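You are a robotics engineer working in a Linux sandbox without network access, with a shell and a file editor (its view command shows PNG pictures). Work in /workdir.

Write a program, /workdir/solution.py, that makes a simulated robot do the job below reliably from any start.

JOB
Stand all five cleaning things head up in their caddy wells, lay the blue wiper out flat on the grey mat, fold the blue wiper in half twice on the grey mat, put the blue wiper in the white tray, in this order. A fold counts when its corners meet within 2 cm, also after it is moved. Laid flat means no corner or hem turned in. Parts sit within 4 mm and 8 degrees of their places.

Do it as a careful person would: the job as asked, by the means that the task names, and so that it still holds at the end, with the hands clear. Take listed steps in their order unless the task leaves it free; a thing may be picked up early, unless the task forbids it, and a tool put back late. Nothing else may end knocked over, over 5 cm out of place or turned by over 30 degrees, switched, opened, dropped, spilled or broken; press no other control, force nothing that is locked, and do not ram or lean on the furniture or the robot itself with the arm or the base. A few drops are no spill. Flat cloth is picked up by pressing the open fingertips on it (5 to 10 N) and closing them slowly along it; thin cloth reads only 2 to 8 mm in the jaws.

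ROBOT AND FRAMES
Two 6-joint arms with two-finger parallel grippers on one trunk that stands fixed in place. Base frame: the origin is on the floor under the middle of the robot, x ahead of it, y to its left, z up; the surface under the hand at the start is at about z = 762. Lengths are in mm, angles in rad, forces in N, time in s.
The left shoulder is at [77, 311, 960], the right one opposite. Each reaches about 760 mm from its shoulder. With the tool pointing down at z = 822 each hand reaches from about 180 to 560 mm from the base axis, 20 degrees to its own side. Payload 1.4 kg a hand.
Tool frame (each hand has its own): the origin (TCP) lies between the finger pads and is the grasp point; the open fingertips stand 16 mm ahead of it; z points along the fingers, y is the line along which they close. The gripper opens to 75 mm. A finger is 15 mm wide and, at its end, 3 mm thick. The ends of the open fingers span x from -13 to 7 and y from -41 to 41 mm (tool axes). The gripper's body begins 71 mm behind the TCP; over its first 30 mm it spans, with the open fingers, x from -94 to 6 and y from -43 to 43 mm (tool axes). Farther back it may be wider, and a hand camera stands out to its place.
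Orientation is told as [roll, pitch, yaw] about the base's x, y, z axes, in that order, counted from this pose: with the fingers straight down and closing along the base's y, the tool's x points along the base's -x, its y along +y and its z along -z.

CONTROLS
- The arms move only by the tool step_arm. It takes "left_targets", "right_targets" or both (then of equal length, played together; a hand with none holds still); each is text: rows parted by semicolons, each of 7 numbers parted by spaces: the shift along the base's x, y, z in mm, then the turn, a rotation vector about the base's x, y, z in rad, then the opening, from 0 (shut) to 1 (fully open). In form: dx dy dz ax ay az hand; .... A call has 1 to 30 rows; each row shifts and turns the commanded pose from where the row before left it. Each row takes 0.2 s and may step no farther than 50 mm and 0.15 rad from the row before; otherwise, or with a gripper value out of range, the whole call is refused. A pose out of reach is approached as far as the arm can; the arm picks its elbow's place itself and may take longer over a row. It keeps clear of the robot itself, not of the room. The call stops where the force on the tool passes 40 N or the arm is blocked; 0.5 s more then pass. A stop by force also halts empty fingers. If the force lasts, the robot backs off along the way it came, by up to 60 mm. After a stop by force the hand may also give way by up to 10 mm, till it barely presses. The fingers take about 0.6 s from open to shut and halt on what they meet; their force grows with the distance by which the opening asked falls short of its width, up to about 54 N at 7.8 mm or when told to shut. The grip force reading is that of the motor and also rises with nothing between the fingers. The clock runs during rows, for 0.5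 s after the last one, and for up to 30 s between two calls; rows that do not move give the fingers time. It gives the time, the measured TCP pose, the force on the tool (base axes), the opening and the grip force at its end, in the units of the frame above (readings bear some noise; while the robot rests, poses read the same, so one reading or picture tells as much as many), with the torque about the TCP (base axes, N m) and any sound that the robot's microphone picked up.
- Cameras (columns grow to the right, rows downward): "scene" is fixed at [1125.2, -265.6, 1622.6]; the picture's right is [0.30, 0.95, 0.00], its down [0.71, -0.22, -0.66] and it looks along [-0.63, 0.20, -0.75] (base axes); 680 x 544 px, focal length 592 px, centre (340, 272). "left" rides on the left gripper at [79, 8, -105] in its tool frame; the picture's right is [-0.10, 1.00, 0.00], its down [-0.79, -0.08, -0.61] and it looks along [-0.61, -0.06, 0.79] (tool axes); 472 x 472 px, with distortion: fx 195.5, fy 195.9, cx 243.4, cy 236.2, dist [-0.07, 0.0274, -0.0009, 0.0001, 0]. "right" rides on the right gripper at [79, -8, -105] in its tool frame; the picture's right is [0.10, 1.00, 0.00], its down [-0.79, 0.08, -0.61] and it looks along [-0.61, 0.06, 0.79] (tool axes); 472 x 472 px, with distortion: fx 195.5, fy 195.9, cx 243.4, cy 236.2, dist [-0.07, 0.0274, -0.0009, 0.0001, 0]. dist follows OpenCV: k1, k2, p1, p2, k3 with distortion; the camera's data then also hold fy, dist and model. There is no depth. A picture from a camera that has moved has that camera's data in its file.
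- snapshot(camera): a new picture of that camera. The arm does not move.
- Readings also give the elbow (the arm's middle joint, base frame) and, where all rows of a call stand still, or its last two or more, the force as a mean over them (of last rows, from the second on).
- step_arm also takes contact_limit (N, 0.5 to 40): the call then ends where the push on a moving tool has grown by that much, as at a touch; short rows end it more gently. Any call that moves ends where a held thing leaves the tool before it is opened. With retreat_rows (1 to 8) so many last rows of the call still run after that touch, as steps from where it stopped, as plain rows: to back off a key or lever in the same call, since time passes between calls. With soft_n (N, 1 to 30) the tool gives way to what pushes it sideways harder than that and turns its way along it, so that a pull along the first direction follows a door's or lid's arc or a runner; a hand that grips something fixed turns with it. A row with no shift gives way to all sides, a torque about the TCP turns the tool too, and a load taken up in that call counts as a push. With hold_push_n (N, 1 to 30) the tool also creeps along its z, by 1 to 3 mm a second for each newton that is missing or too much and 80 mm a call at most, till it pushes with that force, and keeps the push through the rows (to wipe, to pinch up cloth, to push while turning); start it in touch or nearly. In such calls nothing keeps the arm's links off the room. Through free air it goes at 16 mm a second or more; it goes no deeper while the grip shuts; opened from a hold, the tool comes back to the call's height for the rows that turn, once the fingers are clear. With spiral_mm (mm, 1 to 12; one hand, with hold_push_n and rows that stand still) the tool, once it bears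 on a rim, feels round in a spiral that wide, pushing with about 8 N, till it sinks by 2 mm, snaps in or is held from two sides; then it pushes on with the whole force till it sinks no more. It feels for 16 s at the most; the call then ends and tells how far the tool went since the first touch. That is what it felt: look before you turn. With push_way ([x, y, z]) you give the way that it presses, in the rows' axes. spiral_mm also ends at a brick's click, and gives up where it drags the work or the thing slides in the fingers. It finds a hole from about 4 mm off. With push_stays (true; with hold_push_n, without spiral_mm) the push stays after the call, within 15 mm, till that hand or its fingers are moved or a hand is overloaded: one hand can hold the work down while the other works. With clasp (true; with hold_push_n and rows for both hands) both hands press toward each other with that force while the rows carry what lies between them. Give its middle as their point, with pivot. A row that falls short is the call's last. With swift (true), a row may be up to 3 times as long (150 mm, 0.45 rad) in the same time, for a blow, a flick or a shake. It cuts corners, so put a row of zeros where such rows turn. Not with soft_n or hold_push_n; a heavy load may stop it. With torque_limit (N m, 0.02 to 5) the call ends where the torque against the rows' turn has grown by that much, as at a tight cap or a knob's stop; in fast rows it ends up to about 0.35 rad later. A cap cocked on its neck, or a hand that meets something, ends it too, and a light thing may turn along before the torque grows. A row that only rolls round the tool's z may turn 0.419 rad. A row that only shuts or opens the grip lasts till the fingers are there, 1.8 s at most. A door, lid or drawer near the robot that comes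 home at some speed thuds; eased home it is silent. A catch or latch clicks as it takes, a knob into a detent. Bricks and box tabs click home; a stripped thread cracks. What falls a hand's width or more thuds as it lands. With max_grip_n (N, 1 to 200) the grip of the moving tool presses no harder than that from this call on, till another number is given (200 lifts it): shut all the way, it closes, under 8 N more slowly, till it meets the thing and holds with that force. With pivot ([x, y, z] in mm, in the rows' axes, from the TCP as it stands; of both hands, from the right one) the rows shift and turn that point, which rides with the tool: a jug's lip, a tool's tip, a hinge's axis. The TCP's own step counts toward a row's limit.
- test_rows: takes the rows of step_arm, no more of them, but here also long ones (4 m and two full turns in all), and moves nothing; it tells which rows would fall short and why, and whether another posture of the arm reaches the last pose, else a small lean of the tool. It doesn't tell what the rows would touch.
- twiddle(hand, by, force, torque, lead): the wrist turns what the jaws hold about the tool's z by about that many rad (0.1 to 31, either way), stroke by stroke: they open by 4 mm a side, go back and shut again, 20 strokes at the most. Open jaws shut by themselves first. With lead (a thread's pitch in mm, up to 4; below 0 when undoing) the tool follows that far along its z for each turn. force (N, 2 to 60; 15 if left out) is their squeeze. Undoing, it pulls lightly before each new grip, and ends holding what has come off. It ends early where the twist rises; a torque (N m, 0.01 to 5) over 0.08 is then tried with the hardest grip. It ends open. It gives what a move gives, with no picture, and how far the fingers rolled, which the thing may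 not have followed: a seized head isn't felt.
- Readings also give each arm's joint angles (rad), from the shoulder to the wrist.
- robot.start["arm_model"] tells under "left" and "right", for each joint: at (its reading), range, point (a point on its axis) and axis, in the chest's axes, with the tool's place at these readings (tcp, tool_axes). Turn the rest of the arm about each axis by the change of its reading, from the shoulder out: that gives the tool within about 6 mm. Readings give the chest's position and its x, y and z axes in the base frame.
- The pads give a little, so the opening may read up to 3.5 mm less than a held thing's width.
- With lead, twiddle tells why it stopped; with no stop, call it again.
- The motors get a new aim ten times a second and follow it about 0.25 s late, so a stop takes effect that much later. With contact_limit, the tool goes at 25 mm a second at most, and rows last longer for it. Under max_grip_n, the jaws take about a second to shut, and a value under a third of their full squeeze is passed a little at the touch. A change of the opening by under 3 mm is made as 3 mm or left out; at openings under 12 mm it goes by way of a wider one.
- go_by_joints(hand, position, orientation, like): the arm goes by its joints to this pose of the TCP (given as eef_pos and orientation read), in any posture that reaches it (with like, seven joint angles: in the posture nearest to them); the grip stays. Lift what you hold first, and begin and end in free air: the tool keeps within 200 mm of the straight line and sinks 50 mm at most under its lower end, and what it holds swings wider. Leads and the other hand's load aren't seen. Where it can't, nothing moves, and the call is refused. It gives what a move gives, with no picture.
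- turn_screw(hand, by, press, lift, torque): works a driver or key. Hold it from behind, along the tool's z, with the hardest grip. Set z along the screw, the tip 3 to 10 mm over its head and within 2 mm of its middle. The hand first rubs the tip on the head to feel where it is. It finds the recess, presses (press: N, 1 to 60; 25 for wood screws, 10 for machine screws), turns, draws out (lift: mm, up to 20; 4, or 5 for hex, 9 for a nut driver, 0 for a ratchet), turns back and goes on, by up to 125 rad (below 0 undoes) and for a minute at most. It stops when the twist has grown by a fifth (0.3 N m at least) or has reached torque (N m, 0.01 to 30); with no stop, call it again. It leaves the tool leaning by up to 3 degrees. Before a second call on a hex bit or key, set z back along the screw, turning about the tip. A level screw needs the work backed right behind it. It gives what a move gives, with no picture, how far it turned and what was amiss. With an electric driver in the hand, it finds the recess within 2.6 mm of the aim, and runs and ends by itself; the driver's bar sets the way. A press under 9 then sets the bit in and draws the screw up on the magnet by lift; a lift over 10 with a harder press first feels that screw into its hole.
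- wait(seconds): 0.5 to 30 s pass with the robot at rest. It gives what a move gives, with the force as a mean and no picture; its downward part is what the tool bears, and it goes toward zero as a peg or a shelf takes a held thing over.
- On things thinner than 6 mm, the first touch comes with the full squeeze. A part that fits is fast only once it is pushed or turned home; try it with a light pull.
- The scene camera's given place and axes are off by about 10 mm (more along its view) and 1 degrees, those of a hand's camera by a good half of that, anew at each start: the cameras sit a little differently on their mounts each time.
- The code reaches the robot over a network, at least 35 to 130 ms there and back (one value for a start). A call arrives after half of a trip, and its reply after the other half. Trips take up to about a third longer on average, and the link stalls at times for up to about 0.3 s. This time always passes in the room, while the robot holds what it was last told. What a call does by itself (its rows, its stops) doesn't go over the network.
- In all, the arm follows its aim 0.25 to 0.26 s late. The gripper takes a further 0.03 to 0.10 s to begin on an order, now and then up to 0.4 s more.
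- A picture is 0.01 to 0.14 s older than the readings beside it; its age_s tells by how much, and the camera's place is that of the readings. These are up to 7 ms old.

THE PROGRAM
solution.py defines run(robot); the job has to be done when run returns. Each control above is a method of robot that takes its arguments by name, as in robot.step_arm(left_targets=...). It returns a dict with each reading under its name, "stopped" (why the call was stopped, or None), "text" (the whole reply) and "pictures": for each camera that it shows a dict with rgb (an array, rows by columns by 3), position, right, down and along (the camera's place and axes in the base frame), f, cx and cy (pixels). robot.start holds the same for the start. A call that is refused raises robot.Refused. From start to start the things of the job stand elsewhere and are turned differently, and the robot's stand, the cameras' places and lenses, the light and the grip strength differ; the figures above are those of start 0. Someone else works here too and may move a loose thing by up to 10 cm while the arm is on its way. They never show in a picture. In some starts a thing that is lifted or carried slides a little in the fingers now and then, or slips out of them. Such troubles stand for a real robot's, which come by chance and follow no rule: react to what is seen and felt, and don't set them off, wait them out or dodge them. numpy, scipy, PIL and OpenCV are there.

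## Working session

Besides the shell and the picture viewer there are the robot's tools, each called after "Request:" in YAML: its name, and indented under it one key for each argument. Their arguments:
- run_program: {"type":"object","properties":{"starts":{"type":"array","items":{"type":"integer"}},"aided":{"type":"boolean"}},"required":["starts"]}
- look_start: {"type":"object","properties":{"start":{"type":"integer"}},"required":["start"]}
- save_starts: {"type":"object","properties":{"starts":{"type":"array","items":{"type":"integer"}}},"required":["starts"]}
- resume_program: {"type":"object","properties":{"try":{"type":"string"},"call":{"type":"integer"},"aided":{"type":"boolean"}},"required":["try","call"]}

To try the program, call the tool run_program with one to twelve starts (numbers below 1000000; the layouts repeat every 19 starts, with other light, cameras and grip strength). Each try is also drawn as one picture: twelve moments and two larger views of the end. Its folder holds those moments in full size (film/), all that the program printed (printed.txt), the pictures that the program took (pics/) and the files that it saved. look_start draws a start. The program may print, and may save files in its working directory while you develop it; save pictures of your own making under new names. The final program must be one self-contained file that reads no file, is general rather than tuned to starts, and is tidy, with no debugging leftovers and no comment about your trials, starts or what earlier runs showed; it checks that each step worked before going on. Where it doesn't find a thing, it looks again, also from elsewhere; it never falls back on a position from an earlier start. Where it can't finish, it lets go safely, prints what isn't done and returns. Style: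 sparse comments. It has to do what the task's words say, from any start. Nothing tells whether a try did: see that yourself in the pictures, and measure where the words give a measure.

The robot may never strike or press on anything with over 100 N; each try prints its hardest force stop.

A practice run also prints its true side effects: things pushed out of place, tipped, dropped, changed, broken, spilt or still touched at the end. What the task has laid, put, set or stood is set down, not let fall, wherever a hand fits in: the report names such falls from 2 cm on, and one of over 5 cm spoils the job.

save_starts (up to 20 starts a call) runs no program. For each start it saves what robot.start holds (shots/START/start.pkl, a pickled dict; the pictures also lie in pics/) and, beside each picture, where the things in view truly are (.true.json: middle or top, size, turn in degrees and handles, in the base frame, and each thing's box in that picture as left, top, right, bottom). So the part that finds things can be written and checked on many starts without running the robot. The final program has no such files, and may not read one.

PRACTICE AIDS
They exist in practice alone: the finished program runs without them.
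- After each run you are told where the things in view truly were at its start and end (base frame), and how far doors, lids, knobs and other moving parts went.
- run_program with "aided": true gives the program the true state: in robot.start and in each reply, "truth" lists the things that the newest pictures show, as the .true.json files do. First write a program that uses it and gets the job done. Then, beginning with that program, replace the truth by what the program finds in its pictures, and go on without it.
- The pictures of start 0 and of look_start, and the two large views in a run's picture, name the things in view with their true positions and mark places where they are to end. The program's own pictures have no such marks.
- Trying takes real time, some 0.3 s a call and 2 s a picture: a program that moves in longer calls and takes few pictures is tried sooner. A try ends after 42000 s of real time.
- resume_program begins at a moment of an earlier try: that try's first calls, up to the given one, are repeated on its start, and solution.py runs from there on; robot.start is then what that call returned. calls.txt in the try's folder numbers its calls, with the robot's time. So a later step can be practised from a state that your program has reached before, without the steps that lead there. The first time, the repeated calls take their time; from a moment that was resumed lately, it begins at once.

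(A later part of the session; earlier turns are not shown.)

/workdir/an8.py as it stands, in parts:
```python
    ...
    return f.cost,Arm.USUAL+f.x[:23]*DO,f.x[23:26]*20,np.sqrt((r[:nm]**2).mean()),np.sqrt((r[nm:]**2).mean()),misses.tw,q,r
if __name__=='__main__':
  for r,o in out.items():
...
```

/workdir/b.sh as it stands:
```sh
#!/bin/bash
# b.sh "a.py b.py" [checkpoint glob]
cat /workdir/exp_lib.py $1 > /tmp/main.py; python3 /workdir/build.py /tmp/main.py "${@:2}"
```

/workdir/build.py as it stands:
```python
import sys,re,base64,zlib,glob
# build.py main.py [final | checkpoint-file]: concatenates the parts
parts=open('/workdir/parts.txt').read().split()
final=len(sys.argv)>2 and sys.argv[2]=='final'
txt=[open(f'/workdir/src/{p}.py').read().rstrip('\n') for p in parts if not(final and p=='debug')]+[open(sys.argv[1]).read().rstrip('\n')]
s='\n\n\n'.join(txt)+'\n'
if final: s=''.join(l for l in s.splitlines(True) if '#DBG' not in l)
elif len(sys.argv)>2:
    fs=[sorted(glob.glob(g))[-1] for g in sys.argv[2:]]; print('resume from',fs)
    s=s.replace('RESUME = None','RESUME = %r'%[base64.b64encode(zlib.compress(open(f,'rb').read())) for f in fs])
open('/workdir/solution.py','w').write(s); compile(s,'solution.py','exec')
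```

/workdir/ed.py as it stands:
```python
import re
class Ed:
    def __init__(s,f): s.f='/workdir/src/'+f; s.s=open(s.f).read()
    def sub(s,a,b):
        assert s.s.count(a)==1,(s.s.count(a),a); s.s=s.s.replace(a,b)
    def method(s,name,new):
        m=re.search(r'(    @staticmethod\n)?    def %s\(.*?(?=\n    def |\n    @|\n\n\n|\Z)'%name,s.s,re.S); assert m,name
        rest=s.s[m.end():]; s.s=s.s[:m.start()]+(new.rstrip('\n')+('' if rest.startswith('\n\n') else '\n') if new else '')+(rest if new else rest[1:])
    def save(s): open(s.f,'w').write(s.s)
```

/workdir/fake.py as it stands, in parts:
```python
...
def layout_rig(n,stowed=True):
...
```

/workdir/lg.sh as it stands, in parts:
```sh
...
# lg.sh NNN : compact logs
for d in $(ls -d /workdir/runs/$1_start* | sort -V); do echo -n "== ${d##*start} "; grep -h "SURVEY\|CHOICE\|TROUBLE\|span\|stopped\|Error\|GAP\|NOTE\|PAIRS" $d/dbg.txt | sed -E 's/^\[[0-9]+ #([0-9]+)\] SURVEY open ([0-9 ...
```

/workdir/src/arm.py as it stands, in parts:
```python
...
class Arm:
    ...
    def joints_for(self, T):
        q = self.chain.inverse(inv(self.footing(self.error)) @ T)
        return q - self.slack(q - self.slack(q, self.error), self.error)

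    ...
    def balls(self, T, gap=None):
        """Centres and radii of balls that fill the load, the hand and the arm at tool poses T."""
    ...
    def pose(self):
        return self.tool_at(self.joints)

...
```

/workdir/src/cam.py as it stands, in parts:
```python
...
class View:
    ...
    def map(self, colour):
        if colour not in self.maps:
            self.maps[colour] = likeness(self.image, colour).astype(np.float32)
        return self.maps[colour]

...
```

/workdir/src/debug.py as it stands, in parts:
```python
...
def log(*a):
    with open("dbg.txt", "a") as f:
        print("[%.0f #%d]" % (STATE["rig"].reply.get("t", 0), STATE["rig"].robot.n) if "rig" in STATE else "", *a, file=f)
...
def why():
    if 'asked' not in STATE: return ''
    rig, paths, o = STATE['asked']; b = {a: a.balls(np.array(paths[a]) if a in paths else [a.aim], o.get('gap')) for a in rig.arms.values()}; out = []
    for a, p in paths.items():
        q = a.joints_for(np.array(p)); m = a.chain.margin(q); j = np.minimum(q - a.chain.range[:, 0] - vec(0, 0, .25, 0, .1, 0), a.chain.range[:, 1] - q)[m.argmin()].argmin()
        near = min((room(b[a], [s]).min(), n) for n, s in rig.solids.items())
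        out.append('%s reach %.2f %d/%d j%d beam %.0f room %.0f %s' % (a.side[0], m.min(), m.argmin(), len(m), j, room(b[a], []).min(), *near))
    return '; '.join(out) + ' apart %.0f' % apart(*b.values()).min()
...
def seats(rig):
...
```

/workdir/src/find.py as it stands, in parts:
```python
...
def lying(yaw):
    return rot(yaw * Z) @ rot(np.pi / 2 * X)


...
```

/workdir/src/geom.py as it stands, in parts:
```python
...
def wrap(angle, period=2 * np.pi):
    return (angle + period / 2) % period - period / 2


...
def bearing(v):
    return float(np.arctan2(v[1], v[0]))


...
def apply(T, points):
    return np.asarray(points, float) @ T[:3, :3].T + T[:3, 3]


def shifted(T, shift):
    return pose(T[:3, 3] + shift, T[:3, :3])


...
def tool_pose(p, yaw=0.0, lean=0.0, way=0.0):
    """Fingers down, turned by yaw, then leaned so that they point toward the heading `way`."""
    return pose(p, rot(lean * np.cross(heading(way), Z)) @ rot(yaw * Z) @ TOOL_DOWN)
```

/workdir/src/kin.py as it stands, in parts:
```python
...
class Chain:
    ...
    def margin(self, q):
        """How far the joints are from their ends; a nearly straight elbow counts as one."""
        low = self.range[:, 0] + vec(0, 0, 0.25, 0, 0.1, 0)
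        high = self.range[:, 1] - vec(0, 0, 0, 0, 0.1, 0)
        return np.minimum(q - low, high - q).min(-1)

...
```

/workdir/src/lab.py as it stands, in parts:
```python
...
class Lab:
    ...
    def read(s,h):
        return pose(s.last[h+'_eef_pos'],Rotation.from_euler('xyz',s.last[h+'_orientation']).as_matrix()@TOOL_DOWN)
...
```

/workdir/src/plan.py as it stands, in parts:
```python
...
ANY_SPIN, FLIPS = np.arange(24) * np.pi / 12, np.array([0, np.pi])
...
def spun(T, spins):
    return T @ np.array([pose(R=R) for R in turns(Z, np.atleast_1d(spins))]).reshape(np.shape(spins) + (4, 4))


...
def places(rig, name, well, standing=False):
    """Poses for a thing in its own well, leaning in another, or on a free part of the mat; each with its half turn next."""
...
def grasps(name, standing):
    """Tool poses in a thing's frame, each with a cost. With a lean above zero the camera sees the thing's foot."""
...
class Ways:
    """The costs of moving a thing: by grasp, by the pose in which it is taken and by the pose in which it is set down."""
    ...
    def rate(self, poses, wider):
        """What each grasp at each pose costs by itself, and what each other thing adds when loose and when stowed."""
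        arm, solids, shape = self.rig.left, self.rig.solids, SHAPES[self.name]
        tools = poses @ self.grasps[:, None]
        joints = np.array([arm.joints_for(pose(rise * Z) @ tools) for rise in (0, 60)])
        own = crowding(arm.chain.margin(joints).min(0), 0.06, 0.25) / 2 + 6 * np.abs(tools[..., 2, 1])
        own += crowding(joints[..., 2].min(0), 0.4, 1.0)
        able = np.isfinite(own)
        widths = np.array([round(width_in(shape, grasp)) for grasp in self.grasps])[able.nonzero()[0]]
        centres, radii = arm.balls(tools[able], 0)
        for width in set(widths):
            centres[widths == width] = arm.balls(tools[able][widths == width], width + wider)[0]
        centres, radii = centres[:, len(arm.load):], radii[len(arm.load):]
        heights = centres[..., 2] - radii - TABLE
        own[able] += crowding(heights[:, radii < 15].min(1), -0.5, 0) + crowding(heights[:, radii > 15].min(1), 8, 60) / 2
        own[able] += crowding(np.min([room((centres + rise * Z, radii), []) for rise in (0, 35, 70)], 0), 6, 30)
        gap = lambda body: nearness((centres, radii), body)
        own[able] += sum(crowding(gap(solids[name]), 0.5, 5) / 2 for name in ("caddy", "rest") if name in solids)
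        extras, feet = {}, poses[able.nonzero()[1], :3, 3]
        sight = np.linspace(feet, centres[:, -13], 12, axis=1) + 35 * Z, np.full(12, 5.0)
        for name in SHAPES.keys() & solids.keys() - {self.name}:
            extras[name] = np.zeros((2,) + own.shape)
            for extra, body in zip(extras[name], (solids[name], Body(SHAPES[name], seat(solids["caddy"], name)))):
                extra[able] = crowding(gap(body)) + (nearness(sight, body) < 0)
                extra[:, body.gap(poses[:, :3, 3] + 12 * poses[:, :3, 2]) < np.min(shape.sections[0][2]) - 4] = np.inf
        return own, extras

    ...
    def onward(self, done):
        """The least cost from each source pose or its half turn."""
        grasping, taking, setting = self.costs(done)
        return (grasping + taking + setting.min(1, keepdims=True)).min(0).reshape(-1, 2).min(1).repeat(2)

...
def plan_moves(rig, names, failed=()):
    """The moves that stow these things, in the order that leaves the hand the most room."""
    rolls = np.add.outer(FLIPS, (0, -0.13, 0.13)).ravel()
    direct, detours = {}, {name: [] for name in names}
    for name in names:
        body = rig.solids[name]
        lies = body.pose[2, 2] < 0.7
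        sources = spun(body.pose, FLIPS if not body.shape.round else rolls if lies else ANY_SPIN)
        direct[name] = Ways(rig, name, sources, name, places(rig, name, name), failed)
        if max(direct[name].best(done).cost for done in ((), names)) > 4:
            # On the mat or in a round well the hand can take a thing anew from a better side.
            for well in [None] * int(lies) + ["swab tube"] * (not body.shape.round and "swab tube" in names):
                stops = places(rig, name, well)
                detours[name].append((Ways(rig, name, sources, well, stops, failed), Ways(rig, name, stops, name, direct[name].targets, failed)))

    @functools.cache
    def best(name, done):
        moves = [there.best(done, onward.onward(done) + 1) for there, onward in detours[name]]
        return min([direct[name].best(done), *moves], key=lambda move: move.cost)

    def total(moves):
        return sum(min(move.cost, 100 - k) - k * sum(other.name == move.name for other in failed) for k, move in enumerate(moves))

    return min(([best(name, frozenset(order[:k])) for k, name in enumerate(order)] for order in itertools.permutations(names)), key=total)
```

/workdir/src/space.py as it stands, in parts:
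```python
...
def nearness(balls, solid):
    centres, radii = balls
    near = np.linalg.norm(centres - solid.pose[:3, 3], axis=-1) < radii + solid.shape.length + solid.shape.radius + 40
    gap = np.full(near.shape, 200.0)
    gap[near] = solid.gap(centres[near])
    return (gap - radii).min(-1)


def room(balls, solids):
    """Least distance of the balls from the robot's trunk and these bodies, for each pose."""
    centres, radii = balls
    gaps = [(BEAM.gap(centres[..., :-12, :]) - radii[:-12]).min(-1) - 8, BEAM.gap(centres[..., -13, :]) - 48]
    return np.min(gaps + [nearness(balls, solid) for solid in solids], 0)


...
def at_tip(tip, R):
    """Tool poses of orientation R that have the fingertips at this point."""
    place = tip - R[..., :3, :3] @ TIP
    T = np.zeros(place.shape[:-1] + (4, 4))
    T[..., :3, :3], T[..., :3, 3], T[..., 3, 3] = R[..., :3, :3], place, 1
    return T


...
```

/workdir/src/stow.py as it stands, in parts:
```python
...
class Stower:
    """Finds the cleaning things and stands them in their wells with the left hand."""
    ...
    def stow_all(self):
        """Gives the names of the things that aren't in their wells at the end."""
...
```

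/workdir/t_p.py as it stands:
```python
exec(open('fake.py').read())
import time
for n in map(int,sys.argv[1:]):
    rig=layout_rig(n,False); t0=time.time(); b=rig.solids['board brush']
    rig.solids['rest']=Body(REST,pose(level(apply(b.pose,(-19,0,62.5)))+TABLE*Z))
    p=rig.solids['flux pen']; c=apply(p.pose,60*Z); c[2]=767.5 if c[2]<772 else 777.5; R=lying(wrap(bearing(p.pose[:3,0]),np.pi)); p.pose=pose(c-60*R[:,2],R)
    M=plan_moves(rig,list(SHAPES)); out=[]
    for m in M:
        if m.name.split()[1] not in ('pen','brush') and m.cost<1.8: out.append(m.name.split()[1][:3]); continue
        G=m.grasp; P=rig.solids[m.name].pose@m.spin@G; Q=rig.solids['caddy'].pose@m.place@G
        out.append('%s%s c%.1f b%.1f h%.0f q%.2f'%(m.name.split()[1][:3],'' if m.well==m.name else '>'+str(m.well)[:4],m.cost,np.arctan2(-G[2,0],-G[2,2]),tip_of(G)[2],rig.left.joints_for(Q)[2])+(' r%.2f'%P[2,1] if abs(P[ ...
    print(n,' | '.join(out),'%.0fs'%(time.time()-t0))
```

```bash
cd /workdir && cat > t_q.py <<'E'
exec(open('fake.py').read())
np.set_printoptions(precision=1)
for n in map(int,sys.argv[1:]):
    rig=layout_rig(n,False); arm=rig.left
    p=rig.solids['flux pen']; c=apply(p.pose,60*Z); c[2]=767.5 if c[2]<772 else 777.5; R=lying(wrap(bearing(p.pose[:3,0]),np.pi)); p.pose=pose(c-60*R[:,2],R)
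    print(n,'pen',c,R[:,2],'brush',apply(rig.solids['board brush'].pose,64*Z),'base',arm.chain.base)
    for sg in (1,-1):
      for h in (30,56,80):
        o=[]
        for lean in (0.9,1.2,1.5,1.8,2.1):
            G=at_tip(h*Z,tool_pose((0,0,0),np.pi/2,sg*lean,np.pi/2)); T=min(spun(p.pose,FLIPS)@G,key=lambda T:T[2,2])
            Ts=np.array([shifted(T,r*Z) for r in (0,35,70)]); q=arm.joints_for(Ts); m=arm.chain.margin(q)
            j=np.minimum(q-arm.chain.range[:,0],arm.chain.range[:,1]-q).min(0).argmin()
            b=arm.balls(Ts,28)
            o.append('%.1f: m%.2f j%d b%.0f o%.0f'%(sg*lean,m.min(),j,room(b,[]).min(),min(nearness(b,s).min() for k,s in rig.solids.items() if k!='flux pen')))
        print('  h%d'%h,' | '.join(o))
E
python3 t_q.py 6 1 12 4
```

```text
6 pen [197.  372.  767.5] [ 0. -1.  0.] brush [283.  325.5 776. ] base [ 60.  300.1 919.1]
  h30 0.9: m0.24 j2 b-16 o30 | 1.2: m0.16 j2 b-16 o39 | 1.5: m0.20 j5 b-14 o53 | 1.8: m-0.13 j5 b-13 o53 | 2.1: m-0.42 j5 b-13 o46
  h56 0.9: m0.31 j2 b-16 o32 | 1.2: m0.19 j2 b-16 o39 | 1.5: m0.19 j2 b-13 o52 | 1.8: m0.01 j5 b-12 o54 | 2.1: m-0.32 j5 b-17 o47
  h80 0.9: m0.39 j2 b-15 o33 | 1.2: m0.24 j2 b-15 o40 | 1.5: m0.19 j2 b-13 o51 | 1.8: m0.16 j5 b-12 o54 | 2.1: m-0.22 j5 b-16 o46
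  h30 -0.9: m0.15 j2 b-17 o52 | -1.2: m0.22 j2 b-13 o52 | -1.5: m0.38 j2 b-13 o47 | -1.8: m0.59 j2 b-14 o45 | -2.1: m0.46 j3 b-7 o43
  h56 -0.9: m0.18 j2 b-16 o51 | -1.2: m0.20 j2 b-12 o53 | -1.5: m0.32 j2 b-13 o48 | -1.8: m0.51 j2 b-17 o43 | -2.1: m0.51 j3 b-18 o42
  h80 -0.9: m0.22 j2 b-16 o50 | -1.2: m0.19 j2 b-12 o52 | -1.5: m0.27 j2 b-13 o48 | -1.8: m0.43 j2 b-18 o43 | -2.1: m0.55 j3 b-18 o40
1 pen [236.  288.  767.5] [-0.3 -1.   0. ] brush [334.  226.5 776. ] base [ 60.1 299.9 919.2]
  h30 0.9: m0.44 j2 b-4 o57 | 1.2: m0.33 j2 b-0 o61 | 1.5: m0.31 j2 b7 o61 | 1.8: m0.13 j5 b19 o61 | 2.1: m-0.19 j5 b29 o62
  h56 0.9: m0.52 j2 b-11 o65 | 1.2: m0.38 j2 b-8 o67 | 1.5: m0.32 j2 b0 o65 | 1.8: m0.27 j5 b12 o62 | 2.1: m-0.07 j5 b23 o59
  h80 0.9: m0.59 j2 b-18 o75 | 1.2: m0.43 j2 b-14 o73 | 1.5: m0.34 j2 b-6 o72 | 1.8: m0.34 j2 b5 o68 | 2.1: m0.05 j5 b17 o63
  h30 -0.9: m0.32 j2 b-4 o61 | -1.2: m0.32 j2 b3 o61 | -1.5: m0.42 j2 b25 o61 | -1.8: m0.58 j2 b41 o62 | -2.1: m0.52 j3 b48 o63
  h56 -0.9: m0.23 j5 b-11 o66 | -1.2: m0.32 j2 b-4 o64 | -1.5: m0.37 j2 b19 o61 | -1.8: m0.51 j2 b34 o59 | -2.1: m0.57 j3 b41 o57
  h80 -0.9: m0.07 j5 b-18 o73 | -1.2: m0.33 j2 b-10 o69 | -1.5: m0.35 j2 b14 o62 | -1.8: m0.45 j2 b27 o57 | -2.1: m0.61 j2 b34 o53
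12 pen [207.  398.  767.5] [ 0. -1.  0.] brush [283.  380.5 776. ] base [ 59.9 299.9 919. ]
  h30 0.9: m0.21 j2 b-6 o25 | 1.2: m0.18 j2 b-6 o33 | 1.5: m0.06 j5 b-5 o43 | 1.8: m-0.21 j5 b-3 o43 | 2.1: m-0.46 j5 b-2 o42
  h56 0.9: m0.28 j2 b-6 o27 | 1.2: m0.20 j2 b-6 o35 | 1.5: m0.22 j5 b-4 o43 | 1.8: m-0.10 j5 b-3 o43 | 2.1: m-0.38 j5 b-5 o42
  h80 0.9: m0.34 j2 b-5 o32 | 1.2: m0.23 j2 b-6 o37 | 1.5: m0.23 j2 b-4 o43 | 1.8: m0.02 j5 b-3 o43 | 2.1: m-0.29 j5 b-7 o42
  h30 -0.9: m0.17 j2 b-7 o41 | -1.2: m0.30 j2 b-4 o43 | -1.5: m0.49 j2 b-3 o44 | -1.8: m0.61 j3 b5 o43 | -2.1: m0.41 j3 b14 o42
  h56 -0.9: m0.19 j2 b-6 o41 | -1.2: m0.26 j2 b-4 o43 | -1.5: m0.42 j2 b-3 o44 | -1.8: m0.62 j2 b-6 o41 | -2.1: m0.46 j3 b1 o37
  h80 -0.9: m0.22 j2 b-6 o41 | -1.2: m0.24 j2 b-4 o43 | -1.5: m0.36 j2 b-3 o44 | -1.8: m0.54 j2 b-7 o39 | -2.1: m0.51 j3 b-7 o33
4 pen [312.  366.  767.5] [-0.1 -1.   0. ] brush [386.  376.5 776. ] base [ 60.1 299.8 919.1]
  h30 0.9: m0.61 j2 b89 o31 | 1.2: m0.45 j5 b91 o37 | 1.5: m0.25 j5 b93 o40 | 1.8: m0.04 j5 b99 o39 | 2.1: m-0.19 j5 b104 o37
  h56 0.9: m0.66 j2 b87 o36 | 1.2: m0.56 j5 b88 o41 | 1.5: m0.35 j5 b91 o42 | 1.8: m0.13 j5 b97 o41 | 2.1: m-0.11 j5 b101 o39
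  h80 0.9: m0.71 j2 b85 o42 | 1.2: m0.62 j2 b86 o44 | 1.5: m0.45 j5 b89 o44 | 1.8: m0.22 j5 b95 o43 | 2.1: m-0.03 j5 b99 o41
  h30 -0.9: m0.57 j2 b94 o39 | -1.2: m0.65 j2 b96 o40 | -1.5: m0.76 j3 b102 o38 | -1.8: m0.59 j3 b104 o32 | -2.1: m0.39 j3 b108 o28
  h56 -0.9: m0.57 j5 b92 o41 | -1.2: m0.62 j2 b94 o42 | -1.5: m0.73 j2 b99 o40 | -1.8: m0.63 j3 b102 o33 | -2.1: m0.45 j3 b104 o23
  h80 -0.9: m0.44 j5 b89 o44 | -1.2: m0.61 j2 b92 o44 | -1.5: m0.69 j2 b97 o42 | -1.8: m0.66 j3 b100 o34 | -2.1: m0.50 j3 b102 o18
```

```bash
cd /workdir && python3 - <<'E'
from ed import Ed
e=Ed('plan.py')
e.sub("(0, -0.13, 0.13)).ravel()","(0, -0.13, 0.13, -0.26, 0.26, -0.39, 0.39)).ravel()")
e.sub("min(1), -0.5, 0)","min(1), -2.5, 0)")
e.sub("for rise in (0, 35, 70)], 0), 6, 30)","for rise in (0, 35, 70)], 0), 2, 24)")
e.sub("onward.onward(done) + 1)","onward.onward(done) + (2.5 if there.well else 1))")
e.save()
E
(python3 t_p.py 0 1 4 6 8 > /tmp/a.txt 2>&1 &  python3 t_p.py 11 12 14 17 18 > /tmp/b.txt 2>&1; wait); cat /tmp/a.txt /tmp/b.txt
cat > t_q.py <<'E'
exec(open('fake.py').read())
np.set_printoptions(precision=1)
for n in map(int,sys.argv[1:]):
  rig=layout_rig(n,False); arm=rig.left; c=rig.solids['caddy']; print(n,c.pose[:3,3],c.pose[:3,0])
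  for name in ('flux pen','board brush'):
    W=Ways(rig,name,spun(pose((400,100,768),lying(0)),FLIPS),name,places(rig,name,name)); own,ex=W.ends[1]
    b=np.round(np.arctan2(-W.grasps[:,2,0],-W.grasps[:,2,2]),1); al=own+sum(e[1] for e in ex.values())
    print(' ',name,' '.join('%.1f:%.1f/%.1f'%(l,own[b==l].min(),al[b==l].min()) for l in (0.7,0.8,0.9,1.0,1.1,1.2,-0.8,-1.0) if (b==l).any()))
E
python3 t_q.py 4 0 18 14
```

```text
0 pen>None c3.4 b1.5 h56 q1.34 | tub | dis | bot | bru c4.6 b1.0 h66 q2.00 10s
1 dis | tub | pen>None c5.2 b1.5 h56 q0.91 r-0.13 | bot | bru c2.8 b1.1 h56 q2.37 7s
4 bru c1.5 b1.0 h56 q2.06 | bot | pen c5.8 b1.0 h76 q1.85 r0.26 | tub | dis 4s
6 bot | bru c1.7 b1.1 h56 q2.02 | pen c6.7 b1.3 h76 q1.91 r-0.26 | tub | dis 4s
8 bot | bru c2.7 b1.1 h56 q1.75 | pen>None c4.1 b1.5 h56 q1.41 | tub | dis 4s
11 bot | bru c1.7 b1.1 h56 q2.17 | pen>None c4.6 b1.5 h56 q1.59 r-0.13 | tub | dis 5s
12 bot | bru>swab c5.4 b1.3 h56 q1.44 | pen>None c5.5 b1.5 h66 q1.70 r-0.13 | dis | tub 9s
14 dis | tub | pen c1.7 b1.1 h56 q2.27 | bru c4.8 b1.0 h56 q1.17 | bot 10s
17 pen c1.7 b1.1 h76 q2.67 | tub | dis | bot | bru c2.8 b1.1 h56 q2.63 7s
18 bot | bru>swab c5.9 b1.3 h56 q1.07 | pen c4.1 b1.1 h66 q1.64 r-0.26 | tub | dis 5s
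4 [582. 373. 760.] [ 0. -1.  0.]
  flux pen 0.7:0.0/3.4 0.8:0.0/3.3 0.9:0.0/2.6 1.0:0.0/2.3 1.1:0.0/2.1 1.2:0.3/2.1 -0.8:0.0/inf -1.0:0.1/inf
  board brush 0.7:0.0/1.3 0.8:0.0/1.3 0.9:0.0/1.1 1.0:0.0/0.9 1.1:0.0/0.7 1.2:0.1/0.7 -0.8:inf/inf -1.0:inf/inf
0 [390. 441. 760.] [-1.  -0.2  0. ]
  flux pen 0.7:0.0/1.9 0.8:0.0/2.9 0.9:0.0/2.9 1.0:0.0/2.9 1.1:0.0/3.1 1.2:0.3/3.2 -0.8:0.0/1.6 -1.0:0.1/1.6
  board brush 0.7:0.0/1.3 0.8:0.0/1.3 0.9:0.0/1.2 1.0:0.6/1.8 1.1:inf/inf 1.2:inf/inf -0.8:0.0/0.6 -1.0:0.0/0.5
18 [602. 141. 760.] [1.  0.1 0. ]
  flux pen 0.7:0.0/1.0 0.8:0.0/1.1 0.9:0.0/2.3 1.0:0.0/2.3 1.1:0.0/2.3 1.2:0.3/2.5 -0.8:1.2/inf -1.0:0.6/inf
  board brush 0.7:inf/inf 0.8:inf/inf 0.9:inf/inf 1.0:inf/inf 1.1:inf/inf 1.2:inf/inf -0.8:inf/inf -1.0:inf/inf
14 [557. 334. 760.] [-1.  0.  0.]
  flux pen 0.7:0.0/1.9 0.8:0.0/2.9 0.9:0.0/2.9 1.0:0.0/2.9 1.1:0.0/2.9 1.2:0.3/3.2 -0.8:0.0/2.3 -1.0:0.1/2.3
  board brush 0.7:0.0/1.9 0.8:0.1/2.2 0.9:0.3/2.8 1.0:1.0/3.8 1.1:inf/inf 1.2:inf/inf -0.8:0.1/1.0 -1.0:1.2/2.5
```

```bash
cd /workdir && cat > lt.py <<'E'
import sys,re,glob
# lt.py NNN : compact log of the things step
def things(d):
    n=int(d.split('start')[1]); o=[f'{n}(L{n%19}):']
    for l in open(d+'/dbg.txt'):
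        m=re.match(r'\[(\d+) #(\d+)\] (.*)',l)
        if not m: o.append(l.strip()[:110]); continue
        t,c,s=m.groups(); w=s.split(); nums=lambda k=0:[float(x) for x in re.findall(r'\[([^\]]*)\]',s)[k].split()]; R=lambda k=0:str([round(v) for v in nums(k)]).replace(' ','')
        if w[0]=='MOVE': o.append('|%s %s%s'%(c,w[2][:3],'' if w[3]=='True' else '>'+w[9][:4])+(' b'+w[7]+' c'+w[5] if float(w[5])>4 else ''))
        elif w[0] in('at','rim') and max(map(abs,nums()))>3: o.append(w[0]+R())
        elif w[0]=='in' and nums()[2]>-6: o.append('x')
        elif w[0]=='WIGGLE': o.append('W%.0f'%float(w[1]))
        elif w[0]=='home' and 24>abs(nums()[2])>3.5: o.append('home%.0f'%nums()[2])
        elif w[0]=='sight1': o.append('slid'+R(-1))
        elif w[0]=='caddy' and 'NONE' not in s and s.endswith(']') and max(map(abs,nums(-1)))>6: o.append('cad'+R(-1))
        elif w[0] in('confirm','locate','caddy') and len(w)>4 and (float(w[2][1:])<.3 or float(w[4][1:])<.3 or 'LOST' in s or w[0]!='caddy' and 'tilt' in s and max(map(abs,nums()))>6): o.append('(#%s %s)'%(c,' '.join(w[:5])+(R() if '[' in s else '')+' LOST'*('LOST' in s)))
        elif w[0]=='stopped': o.append('#%s stop:%s'%(c,s.split(':',1)[-1][:60]))
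        elif w[0] in('TROUBLE','LAST'): o.append('#%s !%s'%(c,s[8:] if re.search('room|way|reach|RESORT',s.split(' l reach')[0].split(' r reach')[0]) else s[8:].split(' l reach')[0]))
        elif w[0]=='LEFT': o.append('t%s %s'%(t,s))
        elif w[0]=='SEATS':
            bad=[m for m in re.findall(r'(\w+) \[(-?\d+), (-?\d+), (-?\d+)\] t(\d+)',s) if max(abs(int(m[1])),abs(int(m[2])),abs(int(m[3])-6))>2 or int(m[4])>2]; o.append(str(bad) if bad else 'seats ok'); break
        elif w[0].startswith('Trace') or 'File' in s: o.append(s[:100])
    return ' '.join(o)
if __name__=='__main__':
  for d in sorted(glob.glob(f'runs/{sys.argv[1]}_*'),key=lambda s:int(s.split('start')[1])): print(things(d))
E
cat > exp_h.py <<'E'
def main(rig):
    s = Stower(rig)
    if 'rest' not in rig.solids: rig.solids.clear()
    try: log("LEFT", s.stow_all())
    except Trouble as t: log('TROUBLE', t, why())
    seats(rig)
E
./b.sh exp_h.py runs/093_start25/cp_0053_cal.pkl
```

```text
resume from ['runs/093_start25/cp_0053_cal.pkl']
```

Request:
resume_program:
  try: "093_start25"
  call: 53
  aided: true

```text
start 25: the program ran to its end; ended at 344 s after 152 calls; force stops 0; side effects: none; picture: runs/096_start25/film.png
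truly, at the start (base frame, mm): cleaning caddy middle [584.0, 328.0, 778.0], turned 80.0 degrees; alcohol dispenser middle [381.0, 247.0, 806.0], turned -101.0 degrees; swab tube middle [445.0, 327.0, 803.0], turned 68.0 degrees; flux pen middle [197.0, 372.0, 768.0], turned -179.0 degrees; board brush middle [283.0, 325.0, 776.0], turned -1.0 degrees; cleaning gel bottle middle [290.0, 440.0, 804.0], turned 176.0 degrees; blue wiper middle [300.0, -296.0, 782.0], its own corners [[245.0, -243.0, 761.0], [271.0, -364.0, 768.0], [301.0, -360.0, 782.0], [360.0, -226.0, 760.0]], 27% lying open; grey mat top [405.0, 0.0, 762.0], turned -90.0 degrees; wiper tray top [564.0, -329.0, 764.0], turned -85.0 degrees; white tray middle [564.0, -329.0, 772.0], turned -85.0 degrees
truly, at the end (base frame, mm): cleaning caddy middle [582.0, 328.0, 778.0], turned 80.0 degrees; alcohol dispenser middle [569.0, 253.0, 812.0], turned -50.0 degrees; swab tube middle [579.0, 305.0, 809.0], turned -151.0 degrees; flux pen middle [584.0, 342.0, 826.0], turned -79.0 degrees; board brush middle [589.0, 375.0, 830.0], turned 80.0 degrees; cleaning gel bottle middle [596.0, 412.0, 810.0], turned 62.0 degrees; blue wiper middle [300.0, -296.0, 782.0], its own corners [[245.0, -243.0, 761.0], [271.0, -364.0, 768.0], [301.0, -360.0, 782.0], [360.0, -226.0, 760.0]], 27% lying open; grey mat top [405.0, 0.0, 762.0], turned -90.0 degrees; wiper tray top [564.0, -329.0, 764.0], turned -85.0 degrees; white plastic bag middle [631.0, 611.0, 788.0]; cloth pouch middle [736.0, 561.0, 780.0]; white tray middle [564.0, -329.0, 772.0], turned -85.0 degrees
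```

```bash
cd /workdir; python3 lt.py 096
```

```text
25(L6): |62 bot |83 bru |104 pen>None b1.5 c8.0 |133 pen |154 tub rim[-2,0,-5] |175 dis t343 LEFT [] seats ok
```

```bash
cd /workdir; ./b.sh exp_h.py
```

```text
(no output)
```

Request:
run_program:
  starts: [19,20,23,24,27,28,30,31,33,35,36,37]
  aided: true

```text
start 19: the program ran to its end; ended at 326 s after 181 calls; force stops 0; side effects: none; picture: runs/097_start19/film.png
truly, at the start (base frame, mm): cleaning caddy middle [390.0, 441.0, 778.0], turned -166.0 degrees; alcohol dispenser middle [415.0, 206.0, 806.0], turned 11.0 degrees; swab tube middle [405.0, 326.0, 803.0], turned 45.0 degrees; flux pen middle [266.0, 281.0, 767.0], turned 1.0 degrees; board brush middle [335.0, 279.0, 776.0], turned 3.0 degrees; cleaning gel bottle middle [536.0, 252.0, 804.0], turned 68.0 degrees; blue wiper middle [356.0, -339.0, 783.0], its own corners [[290.0, -286.0, 769.0], [348.0, -405.0, 761.0], [368.0, -409.0, 761.0], [383.0, -223.0, 763.0]], 27% lying open; grey mat top [455.0, -50.0, 762.0], turned -90.0 degrees; wiper tray top [600.0, -375.0, 764.0], turned -90.0 degrees; white tray middle [600.0, -375.0, 772.0], turned -90.0 degrees
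truly, at the end (base frame, mm): cleaning caddy middle [390.0, 441.0, 778.0], turned -166.0 degrees; alcohol dispenser middle [462.0, 460.0, 812.0], turned -51.0 degrees; swab tube middle [413.0, 446.0, 809.0], turned -32.0 degrees; flux pen middle [376.0, 438.0, 826.0], turned -5.0 degrees; board brush middle [343.0, 429.0, 830.0], turned -166.0 degrees; cleaning gel bottle middle [305.0, 421.0, 810.0], turned -54.0 degrees; blue wiper middle [356.0, -339.0, 783.0], its own corners [[290.0, -286.0, 769.0], [348.0, -405.0, 761.0], [368.0, -409.0, 761.0], [383.0, -223.0, 763.0]], 27% lying open; grey mat top [455.0, -50.0, 762.0], turned -90.0 degrees; wiper tray top [600.0, -375.0, 764.0], turned -90.0 degrees; white plastic bag middle [681.0, 561.0, 788.0]; cloth pouch middle [786.0, 511.0, 780.0]; white tray middle [600.0, -375.0, 772.0], turned -90.0 degrees

start 20: the program ran to its end; ended at 346 s after 201 calls; force stops 0; side effects: none; picture: runs/097_start20/film.png
truly, at the start (base frame, mm): cleaning caddy middle [528.0, 207.0, 779.0], turned 106.0 degrees; alcohol dispenser middle [410.0, 150.0, 806.0], turned -85.0 degrees; swab tube middle [412.0, 240.0, 803.0], turned -127.0 degrees; flux pen middle [236.0, 288.0, 767.0], turned 164.0 degrees; board brush middle [334.0, 226.0, 776.0], turned 0.0 degrees; cleaning gel bottle middle [347.0, 129.0, 804.0], turned -113.0 degrees; blue wiper middle [314.0, -441.0, 784.0], its own corners [[269.0, -379.0, 762.0], [291.0, -492.0, 772.0], [319.0, -508.0, 761.0], [362.0, -343.0, 761.0]], 23% lying open; grey mat top [455.0, -100.0, 762.0], turned -90.0 degrees; wiper tray top [635.0, -425.0, 764.0], turned -83.0 degrees
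truly, at the end (base frame, mm): cleaning caddy middle [527.0, 207.0, 779.0], turned 106.0 degrees; alcohol dispenser middle [547.0, 136.0, 814.0], turned -128.0 degrees; swab tube middle [533.0, 185.0, 810.0], turned -116.0 degrees; flux pen middle [522.0, 221.0, 827.0], turned 29.0 degrees; board brush middle [513.0, 253.0, 831.0], turned 106.0 degrees; cleaning gel bottle middle [503.0, 290.0, 810.0], turned -126.0 degrees; blue wiper middle [314.0, -441.0, 784.0], its own corners [[269.0, -379.0, 762.0], [291.0, -492.0, 772.0], [319.0, -508.0, 761.0], [362.0, -343.0, 761.0]], 23% lying open; grey mat top [455.0, -100.0, 762.0], turned -90.0 degrees; wiper tray top [635.0, -425.0, 764.0], turned -83.0 degrees; white plastic bag middle [681.0, 511.0, 788.0]; cloth pouch middle [786.0, 461.0, 780.0]; white tray middle [635.0, -425.0, 772.0], turned -83.0 degrees

start 23: the program ran to its end; ended at 294 s after 176 calls; force stops 0; side effects: none; picture: runs/097_start23/film.png
truly, at the start (base frame, mm): cleaning caddy middle [582.0, 373.0, 778.0], turned -88.0 degrees; alcohol dispenser middle [486.0, 301.0, 806.0], turned -71.0 degrees; swab tube middle [470.0, 513.0, 803.0], turned -132.0 degrees; flux pen middle [312.0, 366.0, 767.0], turned -5.0 degrees; board brush middle [386.0, 376.0, 776.0], turned 0.0 degrees; cleaning gel bottle middle [720.0, 378.0, 804.0], turned -149.0 degrees; blue wiper middle [402.0, -250.0, 780.0], its own corners [[353.0, -205.0, 762.0], [352.0, -314.0, 782.0], [437.0, -320.0, 772.0], [475.0, -178.0, 761.0]], 25% lying open; grey mat top [505.0, 50.0, 762.0], turned -90.0 degrees; wiper tray top [668.0, -266.0, 764.0], turned -86.0 degrees
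truly, at the end (base frame, mm): cleaning caddy middle [581.0, 373.0, 778.0], turned -88.0 degrees; alcohol dispenser middle [580.0, 450.0, 812.0], turned -115.0 degrees; swab tube middle [581.0, 396.0, 809.0], turned 110.0 degrees; flux pen middle [582.0, 360.0, 826.0], turned -57.0 degrees; board brush middle [582.0, 326.0, 830.0], turned 92.0 degrees; cleaning gel bottle middle [584.0, 287.0, 810.0], turned -89.0 degrees; blue wiper middle [402.0, -250.0, 780.0], its own corners [[353.0, -205.0, 762.0], [352.0, -314.0, 782.0], [437.0, -320.0, 772.0], [475.0, -178.0, 761.0]], 25% lying open; grey mat top [505.0, 50.0, 762.0], turned -90.0 degrees; wiper tray top [668.0, -266.0, 764.0], turned -86.0 degrees; white plastic bag middle [731.0, 661.0, 788.0]

start 24: the program ran to its end; ended at 453 s after 249 calls; force stops 0; side effects: none; picture: runs/097_start24/film.png
truly, at the start (base frame, mm): cleaning caddy middle [617.0, 362.0, 778.0], turned 118.0 degrees; alcohol dispenser middle [532.0, 199.0, 808.0], turned 84.0 degrees; swab tube middle [348.0, 454.0, 803.0], turned -98.0 degrees; flux pen middle [434.0, 408.0, 767.0], turned 12.0 degrees; board brush middle [386.0, 325.0, 776.0], turned 0.0 degrees; cleaning gel bottle middle [488.0, 324.0, 804.0], turned 19.0 degrees; blue wiper middle [406.0, -305.0, 781.0], its own corners [[349.0, -243.0, 763.0], [373.0, -376.0, 776.0], [420.0, -378.0, 782.0], [451.0, -212.0, 761.0]], 26% lying open; grey mat top [505.0, 0.0, 762.0], turned -90.0 degrees; wiper tray top [650.0, -325.0, 764.0], turned -90.0 degrees
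truly, at the end (base frame, mm): cleaning caddy middle [613.0, 360.0, 778.0], turned 115.0 degrees; alcohol dispenser middle [644.0, 292.0, 812.0], turned 141.0 degrees; swab tube middle [623.0, 338.0, 809.0], turned -178.0 degrees; flux pen middle [606.0, 373.0, 826.0], turned -37.0 degrees; board brush middle [591.0, 403.0, 830.0], turned 115.0 degrees; cleaning gel bottle middle [576.0, 438.0, 810.0], turned 73.0 degrees; blue wiper middle [406.0, -305.0, 781.0], its own corners [[349.0, -243.0, 763.0], [373.0, -376.0, 776.0], [420.0, -378.0, 782.0], [451.0, -212.0, 761.0]], 26% lying open; grey mat top [505.0, 0.0, 762.0], turned -90.0 degrees; wiper tray top [650.0, -325.0, 764.0], turned -90.0 degrees; white plastic bag middle [731.0, 610.0, 788.0]; cloth pouch middle [836.0, 561.0, 780.0]

start 27: the program ran to its end; ended at 341 s after 207 calls; force stops 0; side effects: none; picture: runs/097_start27/film.png
truly, at the start (base frame, mm): cleaning caddy middle [611.0, 398.0, 778.0], turned -58.0 degrees; alcohol dispenser middle [416.0, 303.0, 806.0], turned -81.0 degrees; swab tube middle [416.0, 563.0, 803.0], turned -174.0 degrees; flux pen middle [265.0, 374.0, 767.0], turned 3.0 degrees; board brush middle [339.0, 380.0, 776.0], turned 4.0 degrees; cleaning gel bottle middle [344.0, 492.0, 804.0], turned 33.0 degrees; blue wiper middle [346.0, -326.0, 778.0], its own corners [[289.0, -260.0, 761.0], [323.0, -385.0, 763.0], [345.0, -393.0, 788.0], [391.0, -211.0, 761.0]], 28% lying open; grey mat top [455.0, 50.0, 762.0], turned -90.0 degrees; wiper tray top [631.0, -288.0, 764.0], turned -89.0 degrees
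truly, at the end (base frame, mm): cleaning caddy middle [610.0, 398.0, 778.0], turned -58.0 degrees; alcohol dispenser middle [569.0, 463.0, 812.0], turned -125.0 degrees; swab tube middle [598.0, 418.0, 809.0], turned 159.0 degrees; flux pen middle [618.0, 386.0, 826.0], turned -30.0 degrees; board brush middle [635.0, 357.0, 830.0], turned 122.0 degrees; cleaning gel bottle middle [656.0, 325.0, 810.0], turned -10.0 degrees; blue wiper middle [346.0, -326.0, 778.0], its own corners [[289.0, -260.0, 761.0], [323.0, -385.0, 763.0], [345.0, -393.0, 788.0], [391.0, -211.0, 761.0]], 28% lying open; grey mat top [455.0, 50.0, 762.0], turned -90.0 degrees; wiper tray top [631.0, -288.0, 764.0], turned -89.0 degrees; white plastic bag middle [681.0, 661.0, 788.0]; cloth pouch middle [786.0, 611.0, 780.0]

start 28: the program ran to its end; ended at 384 s after 224 calls; force stops 0; side effects: none; picture: runs/097_start28/film.png
truly, at the start (base frame, mm): cleaning caddy middle [579.0, 476.0, 778.0], turned 77.0 degrees; alcohol dispenser middle [437.0, 350.0, 806.0], turned -117.0 degrees; swab tube middle [455.0, 484.0, 803.0], turned -92.0 degrees; flux pen middle [294.0, 432.0, 777.0], turned 0.0 degrees; board brush middle [336.0, 425.0, 776.0], turned 0.0 degrees; cleaning gel bottle middle [435.0, 537.0, 804.0], turned -179.0 degrees; blue wiper middle [342.0, -263.0, 778.0], its own corners [[302.0, -216.0, 766.0], [286.0, -331.0, 761.0], [356.0, -329.0, 803.0], [406.0, -142.0, 761.0]], 32% lying open; grey mat top [455.0, 100.0, 762.0], turned -90.0 degrees; wiper tray top [611.0, -239.0, 764.0], turned -89.0 degrees
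truly, at the end (base frame, mm): cleaning caddy middle [576.0, 476.0, 778.0], turned 78.0 degrees; alcohol dispenser middle [560.0, 401.0, 812.0], turned -55.0 degrees; swab tube middle [571.0, 453.0, 809.0], turned -136.0 degrees; flux pen middle [579.0, 490.0, 826.0], turned -1.0 degrees; board brush middle [586.0, 523.0, 830.0], turned 78.0 degrees; cleaning gel bottle middle [595.0, 560.0, 810.0], turned -133.0 degrees; blue wiper middle [342.0, -263.0, 778.0], its own corners [[302.0, -216.0, 766.0], [286.0, -331.0, 761.0], [356.0, -329.0, 803.0], [406.0, -142.0, 761.0]], 32% lying open; grey mat top [455.0, 100.0, 762.0], turned -90.0 degrees; wiper tray top [611.0, -239.0, 764.0], turned -89.0 degrees; white plastic bag middle [681.0, 710.0, 788.0]

start 30: the program ran to its end; ended at 372 s after 226 calls; force stops 0; side effects: none; picture: runs/097_start30/film.png
truly, at the start (base frame, mm): cleaning caddy middle [492.0, 382.0, 778.0], turned 67.0 degrees; alcohol dispenser middle [364.0, 257.0, 806.0], turned -100.0 degrees; swab tube middle [304.0, 431.0, 803.0], turned -24.0 degrees; flux pen middle [219.0, 330.0, 767.0], turned 1.0 degrees; board brush middle [283.0, 328.0, 776.0], turned 0.0 degrees; cleaning gel bottle middle [333.0, 349.0, 804.0], turned -27.0 degrees; blue wiper middle [271.0, -345.0, 782.0], its own corners [[197.0, -320.0, 761.0], [282.0, -421.0, 776.0], [302.0, -406.0, 780.0], [289.0, -250.0, 762.0]], 27% lying open; grey mat top [405.0, 0.0, 762.0], turned -90.0 degrees; wiper tray top [629.0, -331.0, 764.0], turned -85.0 degrees; white plastic bag middle [631.0, 610.0, 788.0]
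truly, at the end (base frame, mm): cleaning caddy middle [490.0, 383.0, 778.0], turned 68.0 degrees; alcohol dispenser middle [460.0, 312.0, 812.0], turned -32.0 degrees; swab tube middle [480.0, 361.0, 809.0], turned 74.0 degrees; flux pen middle [495.0, 396.0, 826.0], turned 60.0 degrees; board brush middle [508.0, 428.0, 830.0], turned 68.0 degrees; cleaning gel bottle middle [523.0, 462.0, 810.0], turned -109.0 degrees; blue wiper middle [271.0, -345.0, 782.0], its own corners [[197.0, -320.0, 761.0], [282.0, -421.0, 776.0], [302.0, -406.0, 780.0], [289.0, -250.0, 762.0]], 27% lying open; grey mat top [405.0, 0.0, 762.0], turned -90.0 degrees; wiper tray top [629.0, -331.0, 764.0], turned -85.0 degrees; white plastic bag middle [631.0, 610.0, 788.0]; cloth pouch middle [736.0, 561.0, 780.0]

start 31: the program ran to its end; ended at 423 s after 226 calls; force stops 0; side effects: none; picture: runs/097_start31/film.png
truly, at the start (base frame, mm): cleaning caddy middle [523.0, 306.0, 778.0], turned 12.0 degrees; alcohol dispenser middle [367.0, 309.0, 806.0], turned -94.0 degrees; swab tube middle [335.0, 511.0, 803.0], turned 27.0 degrees; flux pen middle [207.0, 398.0, 767.0], turned 1.0 degrees; board brush middle [283.0, 380.0, 776.0], turned 1.0 degrees; cleaning gel bottle middle [511.0, 434.0, 804.0], turned -21.0 degrees; blue wiper middle [291.0, -291.0, 780.0], its own corners [[228.0, -257.0, 761.0], [277.0, -384.0, 767.0], [318.0, -355.0, 779.0], [305.0, -166.0, 761.0]], 27% lying open; grey mat top [405.0, 50.0, 762.0], turned -90.0 degrees; wiper tray top [582.0, -269.0, 764.0], turned -82.0 degrees; white tray middle [582.0, -269.0, 772.0], turned -82.0 degrees
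truly, at the end (base frame, mm): cleaning caddy middle [523.0, 306.0, 778.0], turned 12.0 degrees; alcohol dispenser middle [448.0, 291.0, 812.0], turned 8.0 degrees; swab tube middle [499.0, 302.0, 809.0], turned 99.0 degrees; flux pen middle [536.0, 309.0, 826.0], turned 59.0 degrees; board brush middle [570.0, 315.0, 830.0], turned 12.0 degrees; cleaning gel bottle middle [606.0, 323.0, 810.0], turned -9.0 degrees; blue wiper middle [291.0, -291.0, 780.0], its own corners [[228.0, -257.0, 761.0], [277.0, -384.0, 767.0], [318.0, -355.0, 779.0], [305.0, -166.0, 761.0]], 27% lying open; grey mat top [405.0, 50.0, 762.0], turned -90.0 degrees; wiper tray top [582.0, -269.0, 764.0], turned -82.0 degrees; white plastic bag middle [631.0, 661.0, 788.0]; cloth pouch middle [736.0, 611.0, 780.0]; bench wiper middle [849.0, 201.0, 763.0], its own corners [[1036.0, 56.0, 763.0], [993.0, 377.0, 765.0], [673.0, 341.0, 763.0], [715.0, 20.0, 764.0]], 100% lying open; white tray middle [582.0, -269.0, 772.0], turned -82.0 degrees

start 33: the program ran to its end; ended at 321 s after 177 calls; force stops 0; side effects: none; picture: runs/097_start33/film.png
truly, at the start (base frame, mm): cleaning caddy middle [557.0, 334.0, 778.0], turned 179.0 degrees; alcohol dispenser middle [379.0, 301.0, 806.0], turned -99.0 degrees; swab tube middle [296.0, 476.0, 803.0], turned 164.0 degrees; flux pen middle [244.0, 369.0, 777.0], turned 177.0 degrees; board brush middle [286.0, 375.0, 776.0], turned 0.0 degrees; cleaning gel bottle middle [504.0, 455.0, 804.0], turned 35.0 degrees; blue wiper middle [306.0, -258.0, 781.0], its own corners [[251.0, -201.0, 763.0], [284.0, -330.0, 765.0], [308.0, -309.0, 803.0], [363.0, -161.0, 761.0]], 25% lying open; grey mat top [405.0,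 50.0, 762.0], turned -90.0 degrees; wiper tray top [570.0, -282.0, 764.0], turned -89.0 degrees
truly, at the end (base frame, mm): cleaning caddy middle [555.0, 335.0, 778.0], turned 179.0 degrees; alcohol dispenser middle [630.0, 334.0, 812.0], turned -177.0 degrees; swab tube middle [578.0, 335.0, 809.0], turned -153.0 degrees; flux pen middle [541.0, 335.0, 826.0], turned 12.0 degrees; board brush middle [507.0, 335.0, 830.0], turned 179.0 degrees; cleaning gel bottle middle [469.0, 337.0, 810.0], turned 93.0 degrees; blue wiper middle [306.0, -258.0, 781.0], its own corners [[251.0, -201.0, 763.0], [284.0, -330.0, 765.0], [308.0, -309.0, 803.0], [363.0, -161.0, 761.0]], 25% lying open; grey mat top [405.0, 50.0, 762.0], turned -90.0 degrees; wiper tray top [570.0, -282.0, 764.0], turned -89.0 degrees; white plastic bag middle [631.0, 660.0, 788.0]; cloth pouch middle [736.0, 611.0, 780.0]; white tray middle [570.0, -282.0, 772.0], turned -89.0 degrees

start 35: the program ran to its end; ended at 777 s after 400 calls; force stops 0; side effects: none; picture: runs/097_start35/film.png
truly, at the start (base frame, mm): cleaning caddy middle [650.0, 264.0, 778.0], turned -40.0 degrees; alcohol dispenser middle [470.0, 150.0, 806.0], turned -97.0 degrees; swab tube middle [450.0, 335.0, 803.0], turned 86.0 degrees; flux pen middle [345.0, 228.0, 777.0], turned 0.0 degrees; board brush middle [386.0, 226.0, 776.0], turned 0.0 degrees; cleaning gel bottle middle [448.0, 217.0, 804.0], turned 139.0 degrees; blue wiper middle [395.0, -436.0, 780.0], its own corners [[340.0, -368.0, 761.0], [327.0, -489.0, 783.0], [388.0, -508.0, 766.0], [476.0, -382.0, 761.0]], 28% lying open; grey mat top [505.0, -100.0, 762.0], turned -90.0 degrees; wiper tray top [650.0, -425.0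, 764.0], turned -90.0 degrees
truly, at the end (base frame, mm): cleaning caddy middle [649.0, 263.0, 778.0], turned -41.0 degrees; alcohol dispenser middle [591.0, 313.0, 812.0], turned -33.0 degrees; swab tube middle [632.0, 278.0, 809.0], turned 150.0 degrees; flux pen middle [660.0, 253.0, 826.0], turned 61.0 degrees; board brush middle [686.0, 232.0, 830.0], turned 139.0 degrees; cleaning gel bottle middle [716.0, 207.0, 810.0], turned 95.0 degrees; blue wiper middle [395.0, -436.0, 780.0], its own corners [[340.0, -368.0, 761.0], [327.0, -489.0, 783.0], [388.0, -508.0, 766.0], [476.0, -382.0, 761.0]], 28% lying open; grey mat top [505.0, -100.0, 762.0], turned -90.0 degrees; wiper tray top [650.0, -425.0, 764.0], turned -90.0 degrees; white plastic bag middle [731.0, 511.0, 788.0]; cloth pouch middle [836.0, 461.0, 780.0]

start 36: the program ran to its end; ended at 340 s after 186 calls; force stops 0; side effects: none; picture: runs/097_start36/film.png
truly, at the start (base frame, mm): cleaning caddy middle [456.0, 339.0, 778.0], turned 88.0 degrees; alcohol dispenser middle [394.0, 190.0, 806.0], turned -91.0 degrees; swab tube middle [284.0, 405.0, 803.0], turned 19.0 degrees; flux pen middle [245.0, 265.0, 777.0], turned 1.0 degrees; board brush middle [286.0, 276.0, 776.0], turned 0.0 degrees; cleaning gel bottle middle [368.0, 381.0, 804.0], turned -36.0 degrees; blue wiper middle [293.0, -407.0, 778.0], its own corners [[226.0, -347.0, 761.0], [225.0, -482.0, 761.0], [288.0, -470.0, 781.0], [393.0, -310.0, 761.0]], 30% lying open; grey mat top [405.0, -50.0, 762.0], turned -90.0 degrees; wiper tray top [588.0, -368.0, 764.0], turned -82.0 degrees
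truly, at the end (base frame, mm): cleaning caddy middle [452.0, 339.0, 778.0], turned 89.0 degrees; alcohol dispenser middle [450.0, 264.0, 812.0], turned 162.0 degrees; swab tube middle [452.0, 316.0, 809.0], turned 136.0 degrees; flux pen middle [453.0, 353.0, 826.0], turned 56.0 degrees; board brush middle [453.0, 388.0, 830.0], turned 89.0 degrees; cleaning gel bottle middle [454.0, 425.0, 810.0], turned 67.0 degrees; blue wiper middle [293.0, -407.0, 778.0], its own corners [[226.0, -347.0, 761.0], [225.0, -482.0, 761.0], [288.0, -470.0, 781.0], [393.0, -310.0, 761.0]], 30% lying open; grey mat top [405.0, -50.0, 762.0], turned -90.0 degrees; wiper tray top [588.0, -368.0, 764.0], turned -82.0 degrees; white plastic bag middle [631.0, 561.0, 788.0]; cloth pouch middle [736.0, 511.0, 780.0]; white tray middle [588.0, -368.0, 772.0], turned -82.0 degrees; red-handled pick middle [839.0, 528.0, 765.0], turned 90.0 degrees

start 37: the program ran to its end; ended at 384 s after 218 calls; force stops 2, the hardest at 63 N; side effects: ck swabs is still touched; picture: runs/097_start37/film.png
truly, at the start (base frame, mm): cleaning caddy middle [602.0, 142.0, 778.0], turned 5.0 degrees; alcohol dispenser middle [447.0, 157.0, 806.0], turned -103.0 degrees; swab tube middle [250.0, 204.0, 803.0], turned 105.0 degrees; flux pen middle [294.0, 232.0, 777.0], turned 0.0 degrees; board brush middle [336.0, 226.0, 776.0], turned 0.0 degrees; cleaning gel bottle middle [555.0, 218.0, 804.0], turned -17.0 degrees; blue wiper middle [324.0, -412.0, 777.0], its own corners [[278.0, -359.0, 761.0], [263.0, -479.0, 793.0], [315.0, -481.0, 766.0], [412.0, -351.0, 761.0]], 29% lying open; grey mat top [455.0, -100.0, 762.0], turned -90.0 degrees; wiper tray top [618.0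, -421.0, 764.0], turned -95.0 degrees; white tray middle [618.0, -421.0, 772.0], turned -95.0 degrees; white plastic bag middle [681.0, 511.0, 788.0]
truly, at the end (base frame, mm): cleaning caddy middle [603.0, 142.0, 778.0], turned 5.0 degrees; alcohol dispenser middle [447.0, 157.0, 806.0], turned -103.0 degrees; swab tube middle [448.0, 39.0, 835.0], turned -171.0 degrees; flux pen middle [294.0, 232.0, 777.0], turned 0.0 degrees; board brush middle [604.0, 156.0, 820.0], turned 107.0 degrees; cleaning gel bottle middle [689.0, 150.0, 810.0], turned -85.0 degrees; blue wiper middle [324.0, -412.0, 777.0], its own corners [[278.0, -359.0, 761.0], [263.0, -479.0, 793.0], [315.0, -481.0, 766.0], [412.0, -351.0, 761.0]], 29% lying open; grey mat top [455.0, -100.0, 762.0], turned -90.0 degrees; wiper tray top [618.0, -421.0, 764.0], turned -95.0 degrees; white tray middle [618.0, -421.0, 772.0], turned -95.0 degrees
```

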